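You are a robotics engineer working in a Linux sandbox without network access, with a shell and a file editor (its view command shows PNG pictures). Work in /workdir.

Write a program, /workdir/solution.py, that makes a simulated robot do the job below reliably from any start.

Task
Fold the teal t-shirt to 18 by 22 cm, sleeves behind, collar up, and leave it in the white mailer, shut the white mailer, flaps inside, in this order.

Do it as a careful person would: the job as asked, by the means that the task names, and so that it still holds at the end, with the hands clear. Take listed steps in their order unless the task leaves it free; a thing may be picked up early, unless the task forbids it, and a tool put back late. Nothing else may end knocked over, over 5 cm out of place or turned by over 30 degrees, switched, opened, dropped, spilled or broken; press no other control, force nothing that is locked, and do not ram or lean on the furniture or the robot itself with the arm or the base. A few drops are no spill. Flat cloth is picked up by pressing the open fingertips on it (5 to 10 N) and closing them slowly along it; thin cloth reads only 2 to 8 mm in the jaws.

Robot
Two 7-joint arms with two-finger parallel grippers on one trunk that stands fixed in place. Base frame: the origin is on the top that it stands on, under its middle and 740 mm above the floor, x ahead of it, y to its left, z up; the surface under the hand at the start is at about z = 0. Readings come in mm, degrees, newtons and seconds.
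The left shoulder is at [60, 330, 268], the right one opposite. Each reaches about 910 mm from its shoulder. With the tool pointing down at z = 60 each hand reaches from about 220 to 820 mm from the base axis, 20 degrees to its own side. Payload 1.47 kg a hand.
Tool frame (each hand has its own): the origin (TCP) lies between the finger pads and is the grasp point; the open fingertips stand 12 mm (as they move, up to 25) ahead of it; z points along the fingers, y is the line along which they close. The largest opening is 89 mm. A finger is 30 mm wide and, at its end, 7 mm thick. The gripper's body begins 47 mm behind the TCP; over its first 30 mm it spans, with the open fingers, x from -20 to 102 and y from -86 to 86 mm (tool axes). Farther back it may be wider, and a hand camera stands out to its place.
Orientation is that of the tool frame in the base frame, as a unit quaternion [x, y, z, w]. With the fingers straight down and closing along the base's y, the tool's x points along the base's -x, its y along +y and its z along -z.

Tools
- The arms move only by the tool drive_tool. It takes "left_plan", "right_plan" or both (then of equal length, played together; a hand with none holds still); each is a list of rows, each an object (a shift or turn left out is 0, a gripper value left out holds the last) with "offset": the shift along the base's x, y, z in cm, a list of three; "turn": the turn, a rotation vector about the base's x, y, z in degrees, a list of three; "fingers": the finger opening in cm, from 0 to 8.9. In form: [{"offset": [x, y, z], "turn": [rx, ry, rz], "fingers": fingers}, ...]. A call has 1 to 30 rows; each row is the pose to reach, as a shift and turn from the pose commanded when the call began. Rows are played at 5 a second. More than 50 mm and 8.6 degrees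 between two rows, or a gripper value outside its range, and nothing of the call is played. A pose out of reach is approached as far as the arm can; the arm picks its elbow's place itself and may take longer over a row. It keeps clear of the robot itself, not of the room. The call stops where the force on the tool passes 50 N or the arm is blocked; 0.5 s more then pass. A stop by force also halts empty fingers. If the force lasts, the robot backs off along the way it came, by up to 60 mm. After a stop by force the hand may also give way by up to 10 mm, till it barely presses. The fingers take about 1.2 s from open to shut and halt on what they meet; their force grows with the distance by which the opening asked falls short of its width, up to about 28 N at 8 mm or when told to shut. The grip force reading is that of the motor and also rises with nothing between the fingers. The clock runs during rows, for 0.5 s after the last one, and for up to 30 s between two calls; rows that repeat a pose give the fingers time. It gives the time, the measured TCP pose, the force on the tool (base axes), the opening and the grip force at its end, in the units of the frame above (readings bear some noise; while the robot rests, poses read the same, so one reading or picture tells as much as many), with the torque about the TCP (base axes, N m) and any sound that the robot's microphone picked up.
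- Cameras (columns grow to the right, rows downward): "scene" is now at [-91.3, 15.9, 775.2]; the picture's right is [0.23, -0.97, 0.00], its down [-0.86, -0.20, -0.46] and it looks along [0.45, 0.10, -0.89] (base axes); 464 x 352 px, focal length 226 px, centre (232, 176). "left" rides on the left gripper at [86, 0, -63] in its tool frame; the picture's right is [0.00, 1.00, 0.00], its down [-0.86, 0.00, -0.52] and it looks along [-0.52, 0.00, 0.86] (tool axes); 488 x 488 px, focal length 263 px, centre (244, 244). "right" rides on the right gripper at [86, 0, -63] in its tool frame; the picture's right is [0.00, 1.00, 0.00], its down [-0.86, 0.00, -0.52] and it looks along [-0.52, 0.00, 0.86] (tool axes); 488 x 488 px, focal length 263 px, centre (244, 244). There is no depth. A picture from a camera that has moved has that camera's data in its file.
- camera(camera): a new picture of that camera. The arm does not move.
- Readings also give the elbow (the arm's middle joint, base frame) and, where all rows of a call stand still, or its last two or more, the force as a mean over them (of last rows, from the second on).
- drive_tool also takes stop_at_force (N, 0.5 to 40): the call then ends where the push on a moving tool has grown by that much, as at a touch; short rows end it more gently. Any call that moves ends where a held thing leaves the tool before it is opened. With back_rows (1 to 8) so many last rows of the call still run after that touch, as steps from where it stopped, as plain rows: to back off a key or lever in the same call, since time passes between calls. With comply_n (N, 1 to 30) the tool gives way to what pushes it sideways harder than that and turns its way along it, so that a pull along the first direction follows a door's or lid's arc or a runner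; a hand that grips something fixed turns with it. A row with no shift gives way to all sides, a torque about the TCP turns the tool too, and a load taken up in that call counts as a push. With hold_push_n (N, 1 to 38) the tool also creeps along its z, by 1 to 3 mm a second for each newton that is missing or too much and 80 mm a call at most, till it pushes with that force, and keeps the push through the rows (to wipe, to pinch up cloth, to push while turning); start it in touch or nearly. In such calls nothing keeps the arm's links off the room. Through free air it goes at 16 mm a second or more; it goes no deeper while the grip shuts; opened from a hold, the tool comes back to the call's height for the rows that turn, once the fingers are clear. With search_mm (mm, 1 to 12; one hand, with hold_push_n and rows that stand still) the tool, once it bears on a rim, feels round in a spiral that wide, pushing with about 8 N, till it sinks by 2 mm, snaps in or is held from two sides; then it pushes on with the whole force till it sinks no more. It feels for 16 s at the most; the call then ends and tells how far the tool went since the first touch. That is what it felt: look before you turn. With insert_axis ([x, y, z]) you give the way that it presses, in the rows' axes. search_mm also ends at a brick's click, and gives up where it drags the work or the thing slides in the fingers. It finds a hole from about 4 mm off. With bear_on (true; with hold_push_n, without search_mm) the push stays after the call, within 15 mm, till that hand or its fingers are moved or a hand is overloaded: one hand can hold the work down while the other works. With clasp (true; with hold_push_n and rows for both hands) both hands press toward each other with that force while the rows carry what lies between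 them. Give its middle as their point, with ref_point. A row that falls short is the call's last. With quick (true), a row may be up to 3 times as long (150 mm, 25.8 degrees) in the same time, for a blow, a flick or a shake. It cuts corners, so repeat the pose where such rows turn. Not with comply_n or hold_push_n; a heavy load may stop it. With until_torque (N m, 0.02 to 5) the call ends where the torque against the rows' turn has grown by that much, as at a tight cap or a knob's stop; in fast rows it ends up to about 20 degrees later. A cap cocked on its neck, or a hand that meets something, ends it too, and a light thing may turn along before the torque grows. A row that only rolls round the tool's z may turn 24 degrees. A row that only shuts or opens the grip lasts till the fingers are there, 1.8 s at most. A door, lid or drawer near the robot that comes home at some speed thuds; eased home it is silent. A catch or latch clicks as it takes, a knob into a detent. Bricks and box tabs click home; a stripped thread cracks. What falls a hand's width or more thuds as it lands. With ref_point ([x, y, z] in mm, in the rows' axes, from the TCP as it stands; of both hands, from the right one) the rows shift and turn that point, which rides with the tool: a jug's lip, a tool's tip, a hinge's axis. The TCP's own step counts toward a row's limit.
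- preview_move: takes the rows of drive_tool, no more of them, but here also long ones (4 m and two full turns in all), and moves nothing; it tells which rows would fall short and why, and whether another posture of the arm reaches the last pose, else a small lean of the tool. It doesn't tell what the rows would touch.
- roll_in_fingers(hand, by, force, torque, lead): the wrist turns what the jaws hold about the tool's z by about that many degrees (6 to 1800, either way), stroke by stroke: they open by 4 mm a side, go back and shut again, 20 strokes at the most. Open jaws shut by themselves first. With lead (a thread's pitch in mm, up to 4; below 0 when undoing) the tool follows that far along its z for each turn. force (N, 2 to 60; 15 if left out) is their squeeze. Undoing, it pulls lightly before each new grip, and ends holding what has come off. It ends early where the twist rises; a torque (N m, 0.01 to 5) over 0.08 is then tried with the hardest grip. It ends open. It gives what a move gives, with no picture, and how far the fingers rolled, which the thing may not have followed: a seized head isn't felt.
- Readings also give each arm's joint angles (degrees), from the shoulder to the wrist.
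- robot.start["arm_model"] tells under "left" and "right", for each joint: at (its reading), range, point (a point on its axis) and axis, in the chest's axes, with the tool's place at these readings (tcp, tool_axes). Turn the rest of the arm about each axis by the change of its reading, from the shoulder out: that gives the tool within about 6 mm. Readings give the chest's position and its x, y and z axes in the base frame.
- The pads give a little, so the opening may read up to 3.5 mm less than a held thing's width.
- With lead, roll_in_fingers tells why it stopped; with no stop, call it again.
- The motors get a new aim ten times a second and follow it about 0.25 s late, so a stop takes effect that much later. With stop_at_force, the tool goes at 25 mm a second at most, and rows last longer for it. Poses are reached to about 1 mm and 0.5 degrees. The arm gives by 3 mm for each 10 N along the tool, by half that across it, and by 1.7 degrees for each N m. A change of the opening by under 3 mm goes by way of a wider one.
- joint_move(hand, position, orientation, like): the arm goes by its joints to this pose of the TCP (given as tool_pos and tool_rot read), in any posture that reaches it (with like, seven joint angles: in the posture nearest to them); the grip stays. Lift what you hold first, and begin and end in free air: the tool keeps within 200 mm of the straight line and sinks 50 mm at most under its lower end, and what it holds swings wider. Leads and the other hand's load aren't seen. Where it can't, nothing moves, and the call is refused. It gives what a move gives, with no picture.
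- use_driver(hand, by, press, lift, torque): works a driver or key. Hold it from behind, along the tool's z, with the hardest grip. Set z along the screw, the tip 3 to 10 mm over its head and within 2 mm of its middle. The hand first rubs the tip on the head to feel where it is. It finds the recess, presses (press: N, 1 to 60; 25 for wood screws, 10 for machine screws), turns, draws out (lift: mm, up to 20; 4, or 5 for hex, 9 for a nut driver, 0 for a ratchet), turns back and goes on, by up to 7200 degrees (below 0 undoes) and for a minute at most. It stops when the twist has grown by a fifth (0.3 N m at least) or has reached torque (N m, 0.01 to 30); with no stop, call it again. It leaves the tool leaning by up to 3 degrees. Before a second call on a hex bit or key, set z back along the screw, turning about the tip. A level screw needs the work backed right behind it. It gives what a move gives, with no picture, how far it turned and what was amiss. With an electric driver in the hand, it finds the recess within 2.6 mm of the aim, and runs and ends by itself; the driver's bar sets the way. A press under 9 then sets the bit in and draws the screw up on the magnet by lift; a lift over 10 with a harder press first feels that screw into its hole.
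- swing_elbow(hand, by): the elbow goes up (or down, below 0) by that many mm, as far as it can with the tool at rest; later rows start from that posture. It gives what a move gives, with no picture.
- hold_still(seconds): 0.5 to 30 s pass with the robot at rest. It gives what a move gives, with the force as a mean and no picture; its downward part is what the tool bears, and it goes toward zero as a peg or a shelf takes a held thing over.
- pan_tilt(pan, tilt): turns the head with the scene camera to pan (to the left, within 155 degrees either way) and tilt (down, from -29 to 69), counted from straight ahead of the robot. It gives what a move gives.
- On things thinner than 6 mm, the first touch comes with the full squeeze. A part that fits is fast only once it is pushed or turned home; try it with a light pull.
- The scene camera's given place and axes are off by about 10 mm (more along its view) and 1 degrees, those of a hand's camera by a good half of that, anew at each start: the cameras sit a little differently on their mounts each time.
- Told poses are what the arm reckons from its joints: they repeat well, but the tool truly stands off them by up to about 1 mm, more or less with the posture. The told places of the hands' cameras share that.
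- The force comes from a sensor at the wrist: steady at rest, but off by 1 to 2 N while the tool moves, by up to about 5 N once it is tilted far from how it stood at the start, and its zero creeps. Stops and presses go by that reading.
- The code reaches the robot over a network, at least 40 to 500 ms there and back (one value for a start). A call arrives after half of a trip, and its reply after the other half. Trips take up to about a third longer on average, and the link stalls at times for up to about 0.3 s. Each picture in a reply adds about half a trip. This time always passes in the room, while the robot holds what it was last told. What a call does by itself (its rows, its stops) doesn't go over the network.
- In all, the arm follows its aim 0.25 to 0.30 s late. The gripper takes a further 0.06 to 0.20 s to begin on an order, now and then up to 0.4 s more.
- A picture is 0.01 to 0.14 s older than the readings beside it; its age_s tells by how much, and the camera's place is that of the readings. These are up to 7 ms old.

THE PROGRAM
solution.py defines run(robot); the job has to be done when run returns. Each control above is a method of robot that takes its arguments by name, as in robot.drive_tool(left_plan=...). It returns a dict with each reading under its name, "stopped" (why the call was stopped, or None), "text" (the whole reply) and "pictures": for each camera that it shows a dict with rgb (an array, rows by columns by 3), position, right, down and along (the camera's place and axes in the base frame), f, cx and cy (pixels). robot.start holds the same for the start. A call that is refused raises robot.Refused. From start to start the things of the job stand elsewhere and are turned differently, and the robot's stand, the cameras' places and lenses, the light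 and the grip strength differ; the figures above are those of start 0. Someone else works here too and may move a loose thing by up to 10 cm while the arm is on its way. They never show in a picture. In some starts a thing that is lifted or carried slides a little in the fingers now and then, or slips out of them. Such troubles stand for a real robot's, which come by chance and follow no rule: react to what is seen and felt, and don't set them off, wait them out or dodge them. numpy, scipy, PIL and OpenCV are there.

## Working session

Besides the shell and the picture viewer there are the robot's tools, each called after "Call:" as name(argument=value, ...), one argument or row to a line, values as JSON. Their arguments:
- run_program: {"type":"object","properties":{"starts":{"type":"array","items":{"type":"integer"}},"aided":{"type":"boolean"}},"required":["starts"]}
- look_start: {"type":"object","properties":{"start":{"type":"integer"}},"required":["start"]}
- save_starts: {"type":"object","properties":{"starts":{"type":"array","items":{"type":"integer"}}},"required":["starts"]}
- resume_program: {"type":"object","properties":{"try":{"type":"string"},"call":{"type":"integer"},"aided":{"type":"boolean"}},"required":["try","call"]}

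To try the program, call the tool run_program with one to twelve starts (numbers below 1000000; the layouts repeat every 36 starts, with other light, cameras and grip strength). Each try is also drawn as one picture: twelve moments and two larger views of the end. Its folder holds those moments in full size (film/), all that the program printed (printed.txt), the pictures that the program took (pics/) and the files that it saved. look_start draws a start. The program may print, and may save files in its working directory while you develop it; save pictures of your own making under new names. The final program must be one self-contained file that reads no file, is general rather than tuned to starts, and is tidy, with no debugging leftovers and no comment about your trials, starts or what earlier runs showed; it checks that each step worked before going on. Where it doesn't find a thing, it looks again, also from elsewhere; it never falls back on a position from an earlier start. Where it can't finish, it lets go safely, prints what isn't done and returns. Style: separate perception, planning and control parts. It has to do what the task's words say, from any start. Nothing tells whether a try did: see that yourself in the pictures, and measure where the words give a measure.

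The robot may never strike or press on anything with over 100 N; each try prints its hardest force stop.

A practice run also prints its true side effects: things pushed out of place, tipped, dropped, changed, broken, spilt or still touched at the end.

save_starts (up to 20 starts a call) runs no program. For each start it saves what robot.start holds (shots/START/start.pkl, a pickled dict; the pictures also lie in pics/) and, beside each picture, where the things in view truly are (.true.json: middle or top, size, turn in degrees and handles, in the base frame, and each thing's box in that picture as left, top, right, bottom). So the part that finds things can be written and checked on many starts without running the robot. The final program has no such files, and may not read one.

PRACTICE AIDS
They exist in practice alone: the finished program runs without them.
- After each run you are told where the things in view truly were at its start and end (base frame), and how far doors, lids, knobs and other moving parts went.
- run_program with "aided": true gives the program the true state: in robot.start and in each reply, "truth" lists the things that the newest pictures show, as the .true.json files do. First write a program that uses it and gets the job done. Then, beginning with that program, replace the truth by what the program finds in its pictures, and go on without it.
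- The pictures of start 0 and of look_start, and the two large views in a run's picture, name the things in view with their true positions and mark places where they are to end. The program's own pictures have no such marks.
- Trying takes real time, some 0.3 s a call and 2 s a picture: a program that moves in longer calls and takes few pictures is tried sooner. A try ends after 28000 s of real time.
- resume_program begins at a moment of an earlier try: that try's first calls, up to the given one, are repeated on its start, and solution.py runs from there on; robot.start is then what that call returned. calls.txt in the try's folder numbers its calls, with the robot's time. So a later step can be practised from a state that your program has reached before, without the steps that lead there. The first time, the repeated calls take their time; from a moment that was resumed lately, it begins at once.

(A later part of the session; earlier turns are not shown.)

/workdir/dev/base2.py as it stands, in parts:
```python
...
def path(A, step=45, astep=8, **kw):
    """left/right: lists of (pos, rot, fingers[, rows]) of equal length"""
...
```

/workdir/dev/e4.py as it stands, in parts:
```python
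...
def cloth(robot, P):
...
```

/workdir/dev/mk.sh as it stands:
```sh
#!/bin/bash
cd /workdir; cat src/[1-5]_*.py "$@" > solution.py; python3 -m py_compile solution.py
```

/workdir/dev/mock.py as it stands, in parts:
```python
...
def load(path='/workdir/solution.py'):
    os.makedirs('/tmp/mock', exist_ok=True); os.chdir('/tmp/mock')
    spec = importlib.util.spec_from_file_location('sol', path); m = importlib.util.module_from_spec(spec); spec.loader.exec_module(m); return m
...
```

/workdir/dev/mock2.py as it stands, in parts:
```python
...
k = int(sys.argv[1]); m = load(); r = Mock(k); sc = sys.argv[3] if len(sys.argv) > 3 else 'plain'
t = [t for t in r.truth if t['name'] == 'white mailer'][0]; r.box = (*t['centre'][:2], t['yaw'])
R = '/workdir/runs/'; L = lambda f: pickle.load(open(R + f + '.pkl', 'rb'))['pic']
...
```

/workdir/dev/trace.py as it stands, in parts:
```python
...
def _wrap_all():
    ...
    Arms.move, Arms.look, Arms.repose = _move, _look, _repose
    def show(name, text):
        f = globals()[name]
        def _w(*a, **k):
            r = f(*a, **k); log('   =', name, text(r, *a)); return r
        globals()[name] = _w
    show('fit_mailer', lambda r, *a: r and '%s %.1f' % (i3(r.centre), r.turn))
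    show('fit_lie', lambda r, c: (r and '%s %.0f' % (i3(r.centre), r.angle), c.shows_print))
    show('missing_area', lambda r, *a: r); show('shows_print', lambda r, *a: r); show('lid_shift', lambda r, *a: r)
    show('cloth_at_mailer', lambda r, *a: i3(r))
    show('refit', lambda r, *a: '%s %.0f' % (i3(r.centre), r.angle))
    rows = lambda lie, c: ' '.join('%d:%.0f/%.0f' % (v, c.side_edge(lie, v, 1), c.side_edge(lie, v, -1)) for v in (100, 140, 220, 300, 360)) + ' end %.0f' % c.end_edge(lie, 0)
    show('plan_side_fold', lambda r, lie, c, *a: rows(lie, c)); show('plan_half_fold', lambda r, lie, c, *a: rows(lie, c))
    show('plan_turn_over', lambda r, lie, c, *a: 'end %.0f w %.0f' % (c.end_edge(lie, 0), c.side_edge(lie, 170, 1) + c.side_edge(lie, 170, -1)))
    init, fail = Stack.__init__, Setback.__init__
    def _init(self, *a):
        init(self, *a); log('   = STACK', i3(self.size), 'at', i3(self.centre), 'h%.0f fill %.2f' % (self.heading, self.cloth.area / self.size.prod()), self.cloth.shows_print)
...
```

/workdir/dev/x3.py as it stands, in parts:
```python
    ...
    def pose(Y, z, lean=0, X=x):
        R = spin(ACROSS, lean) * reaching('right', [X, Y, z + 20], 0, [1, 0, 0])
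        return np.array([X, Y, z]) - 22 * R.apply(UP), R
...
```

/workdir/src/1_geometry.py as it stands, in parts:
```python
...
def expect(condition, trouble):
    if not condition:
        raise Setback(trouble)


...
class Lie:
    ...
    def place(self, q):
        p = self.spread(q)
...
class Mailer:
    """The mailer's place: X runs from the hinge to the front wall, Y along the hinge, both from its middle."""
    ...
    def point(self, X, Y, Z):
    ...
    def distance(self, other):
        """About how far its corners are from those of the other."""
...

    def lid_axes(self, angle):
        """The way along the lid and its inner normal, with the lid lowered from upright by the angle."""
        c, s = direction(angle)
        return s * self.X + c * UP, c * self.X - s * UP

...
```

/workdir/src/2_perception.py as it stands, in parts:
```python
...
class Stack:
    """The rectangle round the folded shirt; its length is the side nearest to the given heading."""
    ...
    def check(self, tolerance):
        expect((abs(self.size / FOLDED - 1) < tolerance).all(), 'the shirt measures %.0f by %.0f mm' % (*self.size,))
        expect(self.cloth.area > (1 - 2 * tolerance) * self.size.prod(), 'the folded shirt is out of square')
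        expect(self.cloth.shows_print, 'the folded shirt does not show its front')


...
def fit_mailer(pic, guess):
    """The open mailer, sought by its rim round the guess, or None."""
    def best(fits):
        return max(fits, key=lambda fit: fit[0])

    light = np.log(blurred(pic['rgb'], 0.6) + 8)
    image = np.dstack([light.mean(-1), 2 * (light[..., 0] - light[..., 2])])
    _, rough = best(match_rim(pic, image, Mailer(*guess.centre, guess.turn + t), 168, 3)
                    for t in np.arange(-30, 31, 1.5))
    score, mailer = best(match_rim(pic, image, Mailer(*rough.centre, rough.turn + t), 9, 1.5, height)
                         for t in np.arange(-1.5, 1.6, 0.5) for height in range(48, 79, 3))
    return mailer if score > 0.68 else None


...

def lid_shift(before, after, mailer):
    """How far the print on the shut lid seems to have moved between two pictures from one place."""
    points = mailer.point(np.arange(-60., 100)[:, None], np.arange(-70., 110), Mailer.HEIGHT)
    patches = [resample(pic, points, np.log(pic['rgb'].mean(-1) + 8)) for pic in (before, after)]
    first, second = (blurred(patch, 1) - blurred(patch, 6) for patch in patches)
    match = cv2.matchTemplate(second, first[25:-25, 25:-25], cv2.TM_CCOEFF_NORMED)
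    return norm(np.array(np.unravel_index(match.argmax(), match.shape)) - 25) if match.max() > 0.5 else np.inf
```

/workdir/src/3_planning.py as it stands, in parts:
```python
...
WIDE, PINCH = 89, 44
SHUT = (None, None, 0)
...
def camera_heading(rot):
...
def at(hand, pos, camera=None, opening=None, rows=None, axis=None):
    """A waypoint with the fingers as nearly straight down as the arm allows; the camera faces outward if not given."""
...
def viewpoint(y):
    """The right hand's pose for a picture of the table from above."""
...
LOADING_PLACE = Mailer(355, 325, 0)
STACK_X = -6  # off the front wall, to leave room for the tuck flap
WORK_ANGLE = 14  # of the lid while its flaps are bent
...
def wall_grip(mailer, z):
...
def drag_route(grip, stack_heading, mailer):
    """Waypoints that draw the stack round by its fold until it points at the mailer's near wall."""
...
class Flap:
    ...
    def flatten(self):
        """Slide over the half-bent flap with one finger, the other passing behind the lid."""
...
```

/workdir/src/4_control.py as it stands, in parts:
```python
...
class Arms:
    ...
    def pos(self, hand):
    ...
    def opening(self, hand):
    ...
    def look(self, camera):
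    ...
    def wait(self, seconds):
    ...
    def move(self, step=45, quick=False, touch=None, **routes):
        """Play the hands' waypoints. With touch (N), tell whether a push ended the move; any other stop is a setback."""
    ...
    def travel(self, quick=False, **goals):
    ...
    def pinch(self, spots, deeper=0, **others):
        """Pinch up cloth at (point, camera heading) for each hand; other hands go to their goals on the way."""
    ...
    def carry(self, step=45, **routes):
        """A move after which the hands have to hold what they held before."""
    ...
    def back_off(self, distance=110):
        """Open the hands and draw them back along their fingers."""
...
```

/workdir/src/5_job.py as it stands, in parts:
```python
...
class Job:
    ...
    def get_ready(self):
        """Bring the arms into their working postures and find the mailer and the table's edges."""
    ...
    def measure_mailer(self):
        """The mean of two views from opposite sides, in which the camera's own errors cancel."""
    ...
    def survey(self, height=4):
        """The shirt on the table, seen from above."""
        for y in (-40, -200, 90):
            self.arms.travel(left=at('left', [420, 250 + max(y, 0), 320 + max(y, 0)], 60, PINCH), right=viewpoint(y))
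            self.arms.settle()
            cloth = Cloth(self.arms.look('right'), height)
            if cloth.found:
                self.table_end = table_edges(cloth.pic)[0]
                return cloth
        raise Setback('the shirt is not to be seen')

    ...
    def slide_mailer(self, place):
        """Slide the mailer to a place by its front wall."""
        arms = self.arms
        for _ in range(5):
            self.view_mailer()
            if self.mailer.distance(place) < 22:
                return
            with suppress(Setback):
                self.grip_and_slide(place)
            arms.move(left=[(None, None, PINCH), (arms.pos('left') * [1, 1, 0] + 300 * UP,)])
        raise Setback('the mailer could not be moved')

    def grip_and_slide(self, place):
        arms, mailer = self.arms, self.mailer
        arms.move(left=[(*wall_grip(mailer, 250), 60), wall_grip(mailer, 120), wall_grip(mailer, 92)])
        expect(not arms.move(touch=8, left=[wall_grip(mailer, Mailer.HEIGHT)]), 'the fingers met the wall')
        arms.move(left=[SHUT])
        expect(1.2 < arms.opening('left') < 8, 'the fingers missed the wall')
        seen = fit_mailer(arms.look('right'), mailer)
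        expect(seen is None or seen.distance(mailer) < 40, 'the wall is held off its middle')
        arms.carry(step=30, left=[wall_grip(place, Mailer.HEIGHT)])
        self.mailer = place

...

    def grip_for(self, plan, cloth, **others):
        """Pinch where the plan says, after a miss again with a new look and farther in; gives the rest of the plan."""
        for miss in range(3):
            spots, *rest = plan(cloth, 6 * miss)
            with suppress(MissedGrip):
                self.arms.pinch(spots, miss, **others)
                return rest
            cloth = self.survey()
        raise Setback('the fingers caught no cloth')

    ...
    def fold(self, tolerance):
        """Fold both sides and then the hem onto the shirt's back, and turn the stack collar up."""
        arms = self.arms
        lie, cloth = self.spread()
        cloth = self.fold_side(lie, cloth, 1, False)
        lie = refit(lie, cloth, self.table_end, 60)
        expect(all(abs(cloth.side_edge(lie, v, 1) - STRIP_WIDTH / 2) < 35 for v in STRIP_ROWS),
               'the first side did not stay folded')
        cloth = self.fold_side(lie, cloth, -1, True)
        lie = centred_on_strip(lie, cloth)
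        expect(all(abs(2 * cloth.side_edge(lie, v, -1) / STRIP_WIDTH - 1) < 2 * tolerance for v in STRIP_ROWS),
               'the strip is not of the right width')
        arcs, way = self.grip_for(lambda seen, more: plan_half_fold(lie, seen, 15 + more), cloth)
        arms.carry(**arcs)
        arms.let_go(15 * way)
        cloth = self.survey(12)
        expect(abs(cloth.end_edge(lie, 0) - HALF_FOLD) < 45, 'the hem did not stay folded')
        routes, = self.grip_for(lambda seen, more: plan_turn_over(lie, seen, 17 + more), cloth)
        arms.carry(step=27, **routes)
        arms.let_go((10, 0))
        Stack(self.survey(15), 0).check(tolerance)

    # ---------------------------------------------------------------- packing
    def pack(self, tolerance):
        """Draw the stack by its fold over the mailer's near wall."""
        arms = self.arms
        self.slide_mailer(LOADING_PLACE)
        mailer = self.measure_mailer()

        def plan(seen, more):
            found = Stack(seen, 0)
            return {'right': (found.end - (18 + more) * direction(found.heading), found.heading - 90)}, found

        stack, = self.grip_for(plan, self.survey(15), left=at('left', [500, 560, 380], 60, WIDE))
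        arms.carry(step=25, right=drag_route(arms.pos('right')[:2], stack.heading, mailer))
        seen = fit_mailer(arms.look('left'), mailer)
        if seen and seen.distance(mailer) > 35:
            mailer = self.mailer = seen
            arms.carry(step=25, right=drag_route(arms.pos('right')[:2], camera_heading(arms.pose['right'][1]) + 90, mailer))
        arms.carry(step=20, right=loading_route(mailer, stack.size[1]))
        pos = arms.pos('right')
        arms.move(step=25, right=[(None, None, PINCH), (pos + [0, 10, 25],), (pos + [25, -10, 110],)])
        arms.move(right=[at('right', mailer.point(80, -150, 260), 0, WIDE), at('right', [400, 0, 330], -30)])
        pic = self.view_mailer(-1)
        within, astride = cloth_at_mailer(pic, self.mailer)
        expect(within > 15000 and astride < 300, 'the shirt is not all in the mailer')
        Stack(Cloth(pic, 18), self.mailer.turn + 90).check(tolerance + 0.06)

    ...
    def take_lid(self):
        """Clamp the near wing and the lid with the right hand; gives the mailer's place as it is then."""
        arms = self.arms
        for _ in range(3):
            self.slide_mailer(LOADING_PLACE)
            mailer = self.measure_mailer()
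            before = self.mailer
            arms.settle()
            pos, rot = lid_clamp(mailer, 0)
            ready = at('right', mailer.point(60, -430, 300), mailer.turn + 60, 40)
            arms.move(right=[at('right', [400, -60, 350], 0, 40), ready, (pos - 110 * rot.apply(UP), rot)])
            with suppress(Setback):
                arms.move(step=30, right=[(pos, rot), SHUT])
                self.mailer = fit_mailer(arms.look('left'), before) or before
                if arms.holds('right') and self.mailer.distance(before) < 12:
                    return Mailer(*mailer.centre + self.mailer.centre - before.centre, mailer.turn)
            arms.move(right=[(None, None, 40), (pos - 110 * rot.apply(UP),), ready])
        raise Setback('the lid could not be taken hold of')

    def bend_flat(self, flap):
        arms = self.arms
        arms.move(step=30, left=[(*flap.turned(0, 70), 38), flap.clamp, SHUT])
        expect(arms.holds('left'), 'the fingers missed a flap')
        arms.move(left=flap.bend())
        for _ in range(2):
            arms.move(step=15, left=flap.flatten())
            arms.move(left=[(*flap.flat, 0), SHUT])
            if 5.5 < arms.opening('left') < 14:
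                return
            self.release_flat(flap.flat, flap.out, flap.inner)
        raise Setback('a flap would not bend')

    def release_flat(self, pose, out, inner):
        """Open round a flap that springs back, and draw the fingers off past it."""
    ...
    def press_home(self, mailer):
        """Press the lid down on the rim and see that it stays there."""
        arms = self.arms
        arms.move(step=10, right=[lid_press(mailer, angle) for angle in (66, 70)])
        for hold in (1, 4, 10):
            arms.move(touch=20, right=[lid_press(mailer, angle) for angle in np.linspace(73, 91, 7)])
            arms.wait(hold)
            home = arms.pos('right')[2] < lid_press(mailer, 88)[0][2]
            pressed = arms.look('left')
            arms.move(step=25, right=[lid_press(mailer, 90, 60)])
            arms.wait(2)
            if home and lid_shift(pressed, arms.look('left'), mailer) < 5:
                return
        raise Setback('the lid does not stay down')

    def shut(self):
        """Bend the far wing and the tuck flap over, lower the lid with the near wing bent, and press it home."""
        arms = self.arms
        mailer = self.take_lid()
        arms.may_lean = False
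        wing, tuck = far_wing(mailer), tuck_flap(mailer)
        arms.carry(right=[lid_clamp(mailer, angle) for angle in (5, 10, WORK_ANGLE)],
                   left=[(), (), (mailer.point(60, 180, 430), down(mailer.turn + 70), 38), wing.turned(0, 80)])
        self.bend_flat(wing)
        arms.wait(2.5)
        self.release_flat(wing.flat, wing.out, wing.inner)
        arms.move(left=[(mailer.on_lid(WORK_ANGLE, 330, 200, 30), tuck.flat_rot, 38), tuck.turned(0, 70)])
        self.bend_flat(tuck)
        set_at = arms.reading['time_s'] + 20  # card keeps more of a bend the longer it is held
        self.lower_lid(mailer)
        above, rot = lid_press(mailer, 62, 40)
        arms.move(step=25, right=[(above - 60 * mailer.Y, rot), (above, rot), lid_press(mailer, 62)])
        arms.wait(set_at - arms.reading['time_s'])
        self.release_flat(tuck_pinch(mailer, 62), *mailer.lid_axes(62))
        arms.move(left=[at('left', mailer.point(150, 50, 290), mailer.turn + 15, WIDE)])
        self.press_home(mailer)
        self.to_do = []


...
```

View /workdir/pics/m.png

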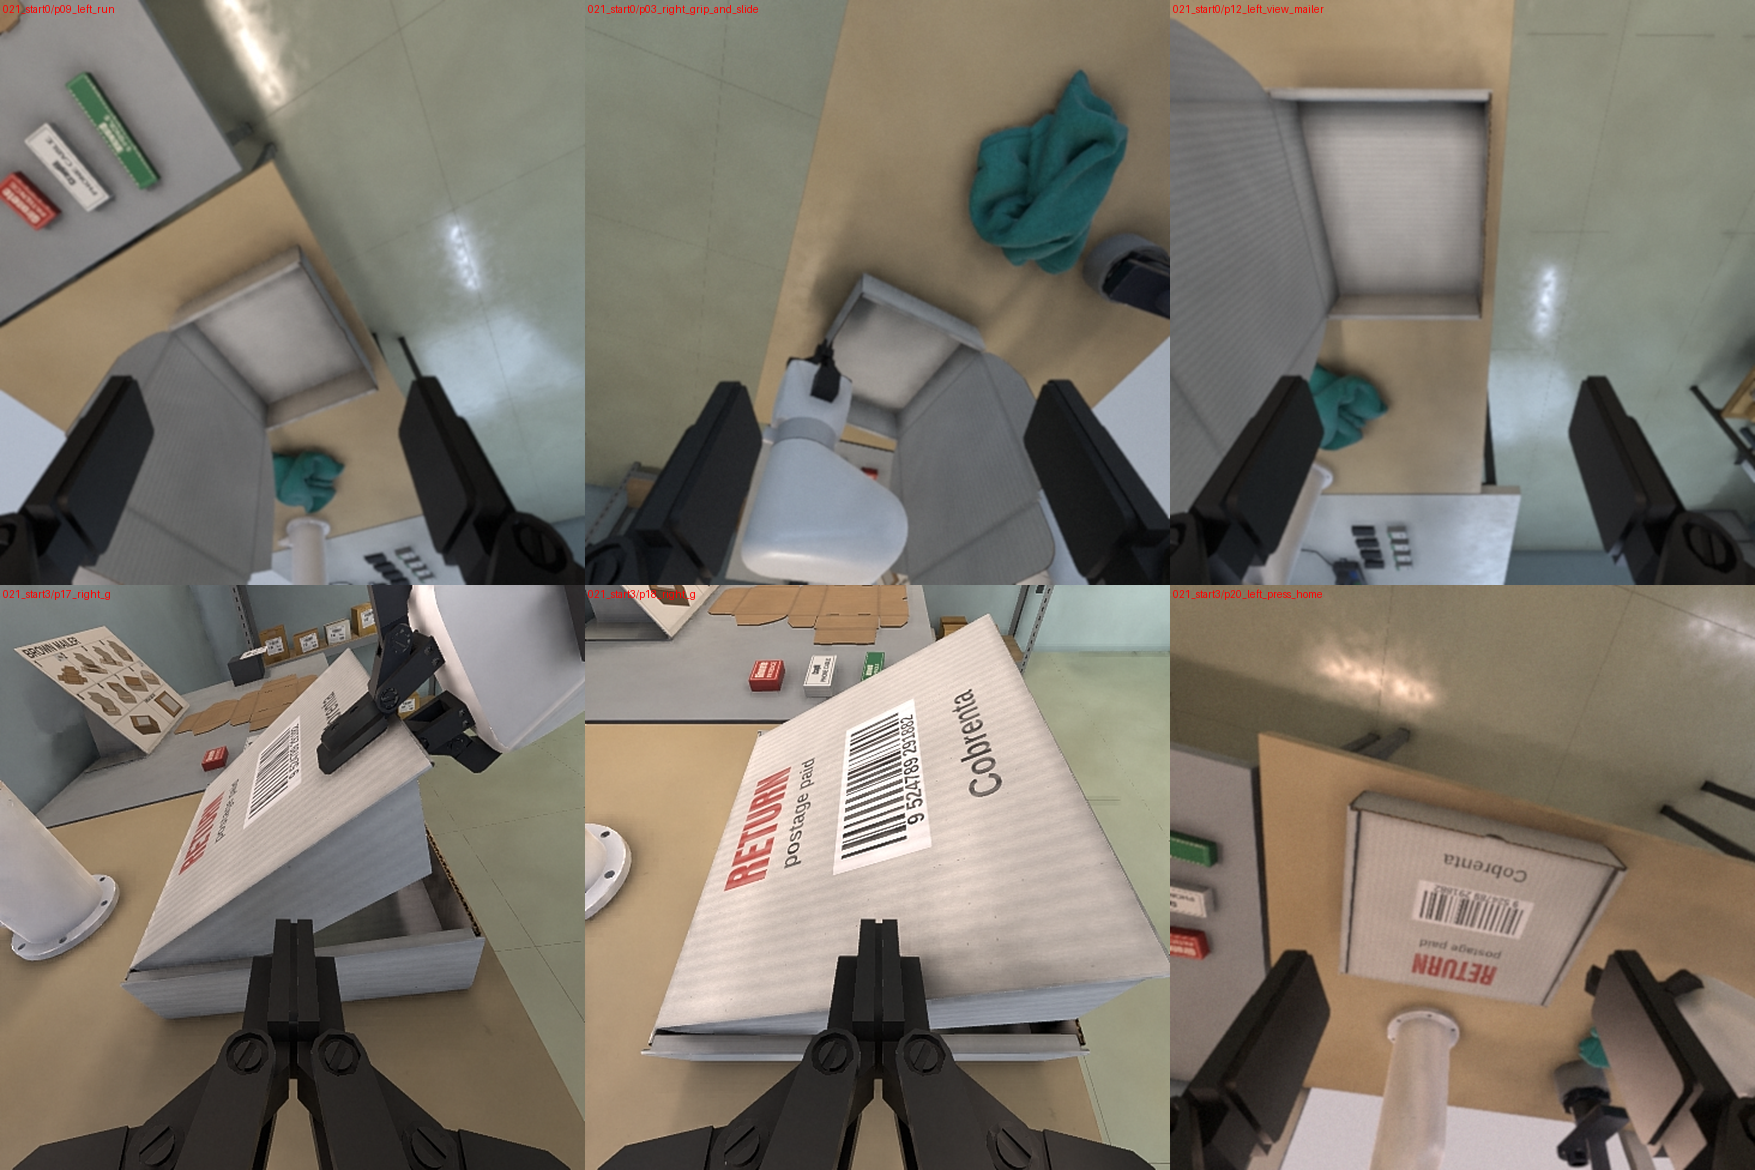

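```bash
cd /workdir && for s in 6 8 10 11; do grep -i "wing" runs/012_start$s/log.txt | cut -c1-150 | sed -n '2,9p'; echo; done | head -44; cat > dev/obs.py <<'E'
import sys, pickle, glob, re
sys.path.insert(0,'/workdir')
src=''.join(open(f).read() for f in sorted(glob.glob('/workdir/src/[1-5]_*.py'))).replace("return mailer if score > 0.68 else None","return score, mailer")
exec(src)
for f in sys.argv[1:]:
    d=pickle.load(open(f,'rb')); t=[t for t in d['truth'] if t['name']=='white mailer'][0]
    s,m=fit_mailer(d['pic'],Mailer(t['centre'][0]+20,t['centre'][1]-30,t['yaw']-90+4))
    print(f[5:], '%.2f'%s, np.round(m.centre-t['centre'][:2]), m.turn-(t['yaw']-90))
E
python3 dev/obs.py runs/021_*/p*right_grip*.pkl runs/021_*/p*left_run.pkl runs/021_*/p*take_lid.pkl
```

```text
    {'lid': 12.3, 'tuck flap': 1.3, 'left lid wing': 0.6, 'right lid wing': 60.4} ([322.0, 384.0, 2.0], 90.0, 0)
    {'lid': 12.2, 'tuck flap': 1.3, 'left lid wing': -0.5, 'right lid wing': 152.5} ([317.0, 386.0, 2.0], 91.0, 0)
    {'lid': 12.8, 'tuck flap': 1.3, 'left lid wing': -0.5, 'right lid wing': 172.0} ([319.0, 385.0, 2.0], 91.0, 0)
    {'lid': 12.4, 'tuck flap': 1.3, 'left lid wing': -0.1, 'right lid wing': 89.7} ([320.0, 385.0, 2.0], 90.0, 0)
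    {'lid': 12.4, 'tuck flap': 47.7, 'left lid wing': -0.0, 'right lid wing': 89.7} ([320.0, 385.0, 2.0], 90.0, 0)
    {'lid': 12.3, 'tuck flap': 151.7, 'left lid wing': 0.1, 'right lid wing': 89.7} ([319.0, 385.0, 2.0], 90.0, 0)
    {'lid': 12.2, 'tuck flap': 172.0, 'left lid wing': -0.1, 'right lid wing': 89.7} ([321.0, 385.0, 2.0], 90.0, 0)
    {'lid': 11.5, 'tuck flap': 172.0, 'left lid wing': 71.9, 'right lid wing': 89.7} ([324.0, 387.0, 2.0], 91.0, 0)



    {'lid': 12.5, 'tuck flap': 1.4, 'left lid wing': 0.7, 'right lid wing': 60.1} ([321.0, 383.0, 2.0], 89.0, 0)
    {'lid': 12.4, 'tuck flap': 1.4, 'left lid wing': -1.0, 'right lid wing': 149.3} ([314.0, 387.0, 3.0], 92.0, 0)
    {'lid': 12.5, 'tuck flap': 1.4, 'left lid wing': -1.0, 'right lid wing': 77.6} ([318.0, 385.0, 2.0], 91.0, 0)
    {'lid': 12.6, 'tuck flap': 47.2, 'left lid wing': -0.1, 'right lid wing': 77.6} ([319.0, 384.0, 2.0], 90.0, 0)
    {'lid': 12.4, 'tuck flap': 150.5, 'left lid wing': -0.0, 'right lid wing': 77.6} ([318.0, 384.0, 2.0], 90.0, 0)
    {'lid': 12.6, 'tuck flap': 172.0, 'left lid wing': -0.3, 'right lid wing': 77.5} ([320.0, 384.0, 2.0], 90.0, 0)
    {'lid': 11.4, 'tuck flap': 172.0, 'left lid wing': 70.5, 'right lid wing': 77.5} ([324.0, 387.0, 2.0], 91.0, 0)
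    {'lid': 11.5, 'tuck flap': 172.0, 'left lid wing': 88.7, 'right lid wing': 77.5} ([323.0, 387.0, 2.0], 91.0, 0)

021_start0/p03_right_grip_and_slide.pkl 0.56 [  1. -26.] 0.5
021_start0/p07_right_grip_and_slide.pkl 0.53 [ -6. -40.] -0.5
021_start3/p03_right_grip_and_slide.pkl 0.65 [-0. -9.] -0.5
021_start3/p07_right_grip_and_slide.pkl 0.57 [-5. -7.] 1.5
021_start4/p03_right_grip_and_slide.pkl 0.46 [ 32. -50.] 1.5
021_start4/p07_right_grip_and_slide.pkl 0.48 [ 10. -48.] -1.5
021_start7/p03_right_grip_and_slide.pkl 0.58 [-11.  -5.] 0.0
021_start7/p07_right_grip_and_slide.pkl 0.57 [16. -7.] 1.5
021_start0/p09_left_run.pkl 0.67 [6. 3.] -0.5
021_start3/p09_left_run.pkl 0.63 [ 4. -9.] 0.0
021_start4/p09_left_run.pkl 0.75 [8. 2.] 0.0
021_start7/p09_left_run.pkl 0.70 [7. 2.] 0.5
021_start0/p13_left_take_lid.pkl 0.80 [-5. -4.] 0.0
021_start3/p13_left_take_lid.pkl 0.80 [0. 3.] -0.5
021_start4/p13_left_take_lid.pkl 0.83 [ 4. -1.] -0.5
021_start7/p13_left_take_lid.pkl 0.80 [1. 0.] 1.0grep: runs/012_start8/log.txt: No such file or directory
grep: runs/012_start10/log.txt: No such file or directory
```

```bash
cd /workdir && python3 - <<'E'
import re
def sub(f, a, b):
    s=open(f).read(); assert s.count(a)==1, (f, a, s.count(a)); open(f,'w').write(s.replace(a,b))
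P,J='src/2_perception.py','src/5_job.py'
sub(P,'''        expect(self.cloth.area > (1 - 2 * tolerance) * self.size.prod(), 'the folded shirt is out of square')
        expect(self.cloth.shows_print, 'the folded shirt does not show its front')
''','''        expect(self.cloth.area > (1 - 2 * tolerance) * self.size.prod(), 'the folded shirt is out of square')
''')
sub(P,'''def lid_shift(before, after, mailer):
    """How far the print on the shut lid seems to have moved between two pictures from one place."""
    points = mailer.point(np.arange(-60., 100)[:, None], np.arange(-70., 110), Mailer.HEIGHT)
''','''def seen_shift(before, after, mailer, X, Y):
    """How far the part of the mailer within the ranges X and Y has moved between two pictures from one place."""
    points = mailer.point(np.arange(*X)[:, None], np.arange(*Y), Mailer.HEIGHT)
''')
sub(J,'''        arms, mailer = self.arms, self.mailer
        arms.move(left=[(*wall_grip(mailer, 250), 60)''','''        arms, mailer = self.arms, self.mailer
        before = arms.look('right')
        arms.move(left=[(*wall_grip(mailer, 250), 60)''')
sub(J,'''        seen = fit_mailer(arms.look('right'), mailer)
        expect(seen is None or seen.distance(mailer) < 40, 'the wall is held off its middle')
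''','''        expect(seen_shift(before, arms.look('right'), mailer, (-135, 135), (-215, -95)) < 25, 'the mailer has moved')
''')
sub(J,'''        Stack(self.survey(15), 0).check(tolerance)
''','''        cloth = self.survey(15)
        Stack(cloth, 0).check(tolerance)
        expect(cloth.shows_print, 'the folded shirt does not show its front')
''')
sub(J,'''            self.arms.travel(left=at('left', [420, 250 + max(y, 0), 320 + max(y, 0)], 60, PINCH), right=viewpoint(y))
''','''            aside = {'left': at('left', [420, 250 + max(y, 0), 320 + max(y, 0)], 60, PINCH)}
            self.arms.travel(right=viewpoint(y), **({} if self.arms.pos('left')[1] > 340 else aside))
''')
sub(J,'''        mailer = self.measure_mailer()

        def plan(seen, more):''','''        mailer = self.measure_mailer()
        before = self.mailer

        def plan(seen, more):''')
sub(J,'''        stack, = self.grip_for(plan, self.survey(15), left=at('left', [500, 560, 380], 60, WIDE))
        arms.carry(step=25, right=drag_route(arms.pos('right')[:2], stack.heading, mailer))
        seen = fit_mailer(arms.look('left'), mailer)
        if seen and seen.distance(mailer) > 35:
            mailer = self.mailer = seen
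            arms.carry(step=25, right=drag_route(arms.pos('right')[:2], camera_heading(arms.pose['right'][1]) + 90, mailer))
''','''        stack, = self.grip_for(plan, self.survey(15))
        arms.carry(step=25, right=drag_route(arms.pos('right')[:2], stack.heading, mailer))
        self.mailer = fit_mailer(arms.look('left'), before) or before
        if self.mailer.distance(before) > 20:
            mailer = mailer.moved(before, self.mailer)
            way = camera_heading(arms.pose['right'][1]) + 90
            arms.carry(step=25, right=drag_route(arms.pos('right')[:2], way, mailer))
        arms.travel(quick=True, left=LEFT_ASIDE)
''')
sub(J,'''left=at('left', [500, 560, 380], 60, WIDE))
                arms.carry''','''left=LEFT_ASIDE)
                arms.carry''')
sub(J,"return Mailer(*mailer.centre + self.mailer.centre - before.centre, mailer.turn)","return mailer.moved(before, self.mailer)")
sub('src/1_geometry.py','''    def lid_axes(self, angle):''','''    def moved(self, before, after):
        """This place, shifted as a second measure of it has shifted."""
        turn = after.turn - before.turn
        return Mailer(*self.centre + after.centre - before.centre, self.turn + (turn if abs(turn) > 1.2 else 0))

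    def lid_axes(self, angle):''')
sub('src/3_planning.py','''STACK_X = -6''','''LEFT_ASIDE = at('left', [500, 560, 380], 60, WIDE)
STACK_X = -6''')
sub(J,'''            arms.move(step=15, left=flap.flatten())
            arms.move(left=[(*flap.flat, 0), SHUT])
            if 5.5 < arms.opening('left') < 14:
                return
''','''            with suppress(Setback):
                arms.move(step=15, left=flap.flatten())
                arms.move(left=[(*flap.flat, 0), (*SHUT, 4)])
                if 5.5 < arms.opening('left') < 14:
                    return
''')
sub(J,'''        arms.wait(2.5)
        self.release_flat(wing''','''        self.release_flat(wing''')
sub(J,"lid_shift(pressed, arms.look('left'), mailer) < 5","seen_shift(pressed, arms.look('left'), mailer, (-60, 100), (-70, 110)) < 5")
sub(J,'''    def grip_for(self, plan, cloth, **others):''','''    def grip_for(self, plan, cloth):''')
sub(J,"self.arms.pinch(spots, miss, **others)","self.arms.pinch(spots, miss)")
sub('dev/trace.py',"show('lid_shift'","show('seen_shift'")
E
cat > dev/y1.py <<'E'
def run(robot):
    job = Job(robot); arms = job.arms
    job.get_ready()
    job.slide_mailer(job.parking)
    job.survey()
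    for name, cam in (('release_flat', 'right'), ('lower_lid', 'right')):
        def hook(f, cam=cam):
            def g(*a):
                f(*a); arms.look(cam)
            return g
        setattr(job, name, hook(getattr(job, name)))
    job.shut()
    arms.back_off()
E
cat dev/mock2.py | head -90; grep -n lid_shift -r dev/*.py
```

```text
"""dry run: mock2.py start [park_y] [scenario]"""
import sys, pickle, numpy as np
sys.path.insert(0, '/workdir/dev')
import mock
from mock import Mock, load
k = int(sys.argv[1]); m = load(); r = Mock(k); sc = sys.argv[3] if len(sys.argv) > 3 else 'plain'
t = [t for t in r.truth if t['name'] == 'white mailer'][0]; r.box = (*t['centre'][:2], t['yaw'])
R = '/workdir/runs/'; L = lambda f: pickle.load(open(R + f + '.pkl', 'rb'))['pic']
fold = ['016_start0/p01_right_top', '016_start0/p02_right_side1', '016_start0/p03_right_side2', '016_start0/p05_right_half', '019_start0/p02_right_half']
Q = {'survey': {'plain': ['015_start%d/p02_right_top' % (5 if k == 5 else 0), '015_start%d/p04_right_top' % (5 if k == 5 else 0)],
                'long': ['015_start1/p%02d_right_top' % i for i in (2, 4, 6, 8, 9)], 'swap': ['015_start3/p04_right_top'], 'unpack': []}[sc] + fold,
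     'lay_by_tips': ['015_start0/p03_right_trail'], 'view_mailer': ['019_start0/p05_left_box'], 'get_ready': ['020_start0/p01_left_v0']}
def camera(camera):
    f = sys._getframe(1)
    while f.f_code.co_name in ('look', '_look'): f = f.f_back
    q = Q.get(f.f_code.co_name, Q['get_ready']); return {'pictures': {camera: L(q.pop(0) if len(q) > 1 else q[0])}}
r.camera = camera
m.fit_mailer = lambda pic, g: m.Mailer(*BOX[0][:2], BOX[0][2] - 90)
BOX = [r.box]; left = [2]
def cam(*a):
    left[0] -= 1; return (20000, 0) if left[0] > 0 or sc != 'unpack' else (0, 0)
m.cloth_at_mailer = cam; m.lid_shift = lambda *a: 0; m.shows_print = lambda p: sc != 'swap'; m.Stack.check = lambda *a: None
if len(sys.argv) > 2: m.parking_place = lambda y: m.Mailer(365, float(sys.argv[2]), -5)
def hook(name, before=None, after=None):
    f = getattr(m.Job, name)
    def g(self, *a, **kw):
        print('--', name, 't%.0f' % r.r['time_s'])
        if before: before(self, *a)
        out = f(self, *a, **kw)
        if after: after(self, *a)
        return out
    setattr(m.Job, name, g)
def slid(self, p): BOX[0] = r.box = (*p.centre, p.turn + 90)
hook('grip_and_slide', lambda *a: setattr(r, 'box', None), slid)
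hook('take_lid', None, lambda *a: setattr(r, 'box', None))
for n in ('lay_by_tips', 'lay_by_hem', 'fold_side', 'pack', 'bend_flat', 'lower_lid', 'press_home', 'unpack'): hook(n)
op = m.Arms.opening; m.Arms.opening = lambda s, h: 7 if op(s, h) == 4 else op(s, h)
ea = m.eased
def eased(h, p, rot):
    o = ea(h, p, rot); d = np.degrees((o * rot.inv()).magnitude())
    if d > 0 and r.box is None: print('eased', h, p.round(), round(d))
    return o
m.eased = eased
if sc == 'unpack':
    j = m.Job(r); j.get_ready(); j.slide_mailer(m.LOADING_PLACE); j.unpack(); j.slide_mailer(j.parking)
else: m.run(r)
print('time %.0f' % r.r['time_s'])
dev/mock2.py:22:m.cloth_at_mailer = cam; m.lid_shift = lambda *a: 0; m.shows_print = lambda p: sc != 'swap'; m.Stack.check = lambda *a: None
```

```bash
cd /workdir && python3 - <<'E'
def sub(f, a, b):
    s=open(f).read(); assert s.count(a)==1, (f, a, s.count(a)); open(f,'w').write(s.replace(a,b))
J='src/5_job.py'
sub(J,'''            aside = {'left': at('left', [420, 250 + max(y, 0), 320 + max(y, 0)], 60, PINCH)}
            self.arms.travel(right=viewpoint(y), **({} if self.arms.pos('left')[1] > 340 else aside))
''','''            goals = {'right': viewpoint(y)}
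            if self.mailer.distance(LOADING_PLACE) > 50:
                goals['left'] = at('left', [420, 250 + max(y, 0), 320 + max(y, 0)], 60, PINCH)
            self.arms.travel(**goals)
''')
sub('dev/mock2.py','m.lid_shift','m.seen_shift')
E
dev/mk.sh; for sc in plain long swap unpack; do echo "#### $sc"; python3 dev/mock2.py 0 450 $sc 2>&1 | cut -c1-160 | tail -32; done
```

```text
#### plain
-- grip_and_slide t10
jm left [ 13. -21.   0. 123.   0.  78.  73.] []
-- lay_by_tips t26
jm left [ 13. -21.   0. 123.   0.  78.  73.] []
-- lay_by_hem t62
t78 left [153. 140. 127.] err0 elbow[-87. 426. 509.] q[ 39. -46.  19. 169.  24.  64. 109.]
t80 left [174. 138. 143.] err0 elbow[-82. 411. 517.] q[ 36. -43.  19. 164.  19.  65. 109.]
t80 left [196. 137. 159.] err0 elbow[-75. 398. 524.] q[ 33. -40.  19. 160.  15.  67. 108.]
-- fold_side t83
-- fold_side t95
t112 row 15/20 arms gap 32 j7/j7 [139.  25.  86.] [145. -91.  86.]
t117 row 0/1 arms gap 32 j7/j7 [139.  25.  24.] [145. -91.  24.]
t118 row 8/16 arms gap 32 j7/j7 [342.  27. 179.] [342. -89. 176.]
t122 row 3/5 arms gap 32 j7/j7 [513.  29.  91.] [510. -87.  91.]
t127 row 13/19 arms gap 32 j7/j7 [387.  35. 124.] [385. -81. 124.]
t131 row 0/1 arms gap 32 j7/j7 [387.  35.  24.] [385. -81.  24.]
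t132 row 8/30 arms gap 32 j7/j7 [389.  31. 217.] [390. -85. 218.]
t132 right [260. -98. 250.] err0 elbow[ -82. -351.  529.] q[ 18. -38.  26. 143.  16.  73. 124.]
t132 right [255. -98. 215.] err0 elbow[ -81. -351.  529.] q[ 18. -37.  28. 148.  18.  67. 124.]
t139 row 1/5 arms gap 32 j7/j7 [440.  18.  42.] [440. -98.  42.]
jm right [ 53. -24.   3. 113.  -7.  85.  55.] []
-- pack t148
-- grip_and_slide t150
-- take_lid t192
t207 row 4/5 lid gap -22 right cam [425. 365. 380.] [241. 188. 200.]
-- bend_flat t213
-- bend_flat t233
t239 left [285. 260. 259.] err0 elbow[-80. 256. 520.] q[-20. -41.  26. 141.  16.  91.  87.]
-- lower_lid t245
-- press_home t270
The shirt lies folded in the shut mailer.
time 280
#### long
jm left [ 13. -21.   0. 123.   0.  78.  73.] []
-- lay_by_tips t26
jm left [ 13. -21.   0. 123.   0.  78.  73.] []
-- lay_by_hem t62
t78 left [153. 140. 127.] err0 elbow[-89. 424. 508.] q[ 38. -46.  19. 169.  24.  64. 109.]
t80 left [174. 138. 143.] err0 elbow[-84. 410. 516.] q[ 35. -43.  19. 164.  20.  66. 108.]
t80 left [196. 137. 159.] err0 elbow[-77. 396. 524.] q[ 32. -40.  19. 160.  16.  67. 108.]
-- lay_by_tips t83
t129 left [159. 107. 159.] err0 elbow[-75. 435. 511.] q[ 44. -45.  20. 163.  19.  63. 117.]
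t129 right [ 150. -109.  195.] err0 elbow[ -78. -465.  495.] q[ 49. -50.  17. 160.  14.  69. 107.]
-- lay_by_hem t133
-- fold_side t153
-- fold_side t165
t175 row 4/5 arms gap 34 j7/f2 [157. -55. 128.] [442.  41. 128.]
t182 row 19/20 arms gap 32 j7/j7 [139.  25.  23.] [145. -91.  24.]
t186 row 0/1 arms gap 32 j7/j7 [139.  25.  24.] [145. -91.  24.]
t187 row 8/16 arms gap 32 j7/j7 [342.  27. 179.] [342. -89. 176.]
t191 row 4/5 arms gap 32 j7/j7 [513.  29. 136.] [510. -87. 136.]
t196 row 17/19 arms gap 32 j7/j7 [387.  35.  26.] [385. -81.  26.]
t201 row 0/1 arms gap 32 j7/j7 [387.  35.  24.] [385. -81.  24.]
t202 row 8/30 arms gap 32 j7/j7 [389.  31. 218.] [390. -85. 218.]
t208 row 0/5 arms gap 32 j7/j7 [435.  18.  42.] [435. -98.  42.]
-- pack t214
-- grip_and_slide t216
-- take_lid t258
t273 row 3/5 lid gap -22 right cam [425. 365. 380.] [241. 188. 200.]
-- bend_flat t279
-- bend_flat t299
-- lower_lid t311
-- press_home t336
The shirt lies folded in the shut mailer.
time 346
#### swap
-- lay_by_hem t26
t26 row 28/29 arms gap 25 j7/j7 [ 422. -203.   23.] [ 243. -303.   27.]
t33 row 0/1 arms gap 25 j7/j7 [ 422. -203.   23.] [ 243. -303.   27.]
t34 row 0/15 arms gap 32 j7/j7 [ 428. -184.   56.] [ 247. -285.   58.]
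-- fold_side t70
-- fold_side t82
t99 row 15/20 arms gap 32 j7/j7 [139.  25.  86.] [145. -91.  86.]
t99 left [279.  77. 205.] err0 elbow[-88. 281. 521.] q[ -4. -38.  47. 143.  29.  67.  98.]
t99 left [139.  25.  24.] err0 elbow[-96. 257. 511.] q[ -7. -34.  93. 156.  60.  39. 117.]
t104 row 0/1 arms gap 32 j7/j7 [139.  25.  23.] [145. -91.  24.]
t104 left [139.  25.  24.] err0 elbow[-96. 257. 511.] q[ -7. -34.  93. 156.  60.  39. 117.]
t104 row 8/16 arms gap 32 j7/j7 [342.  27. 179.] [342. -89. 176.]
t104 left [145.  25.  67.] err0 elbow[-108.  289.  510.] q[  3. -37.  77. 156.  52.  47. 121.]
t104 left [251.  26. 167.] err0 elbow[-80. 267. 523.] q[ -7. -35.  60. 143.  35.  61. 114.]
t108 row 3/5 arms gap 32 j7/j7 [513.  29.  91.] [510. -87.  91.]
jm left [ 13. -21.   0. 123.   0.  78.  73.] []
t117 row 17/19 arms gap 32 j7/j7 [387.  35.  26.] [385. -81.  26.]
t122 row 0/1 arms gap 32 j7/j7 [387.  35.  24.] [385. -81.  24.]
t122 row 8/30 arms gap 32 j7/j7 [389.  31. 218.] [390. -85. 218.]
t129 row 2/5 arms gap 32 j7/j7 [445.  18.  42.] [445. -98.  42.]
-- pack t134
-- grip_and_slide t137
-- take_lid t179
jm right [ 44.   1.  -0.  87.   0.  92. 114.] []
t198 row 4/5 lid gap -22 right cam [425. 365. 380.] [241. 188. 200.]
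-- bend_flat t203
-- bend_flat t223
t229 left [285. 260. 259.] err0 elbow[-76. 313. 532.] q[ -2. -37.  13. 142.   9.  89.  96.]
-- lower_lid t235
-- press_home t261
The shirt lies folded in the shut mailer.
time 270
#### unpack
jm right [ 40. -23.  -0. 114.   0.  88.  40.] []
jm left [ -7. -17.  -0. 106.   0.  91.  -8.] []
-- grip_and_slide t10
-- unpack t19
-- grip_and_slide t37
time 47
```

```bash
cd /workdir && dev/mk.sh dev/trace.py dev/y1.py
```

```text
(no output)
```

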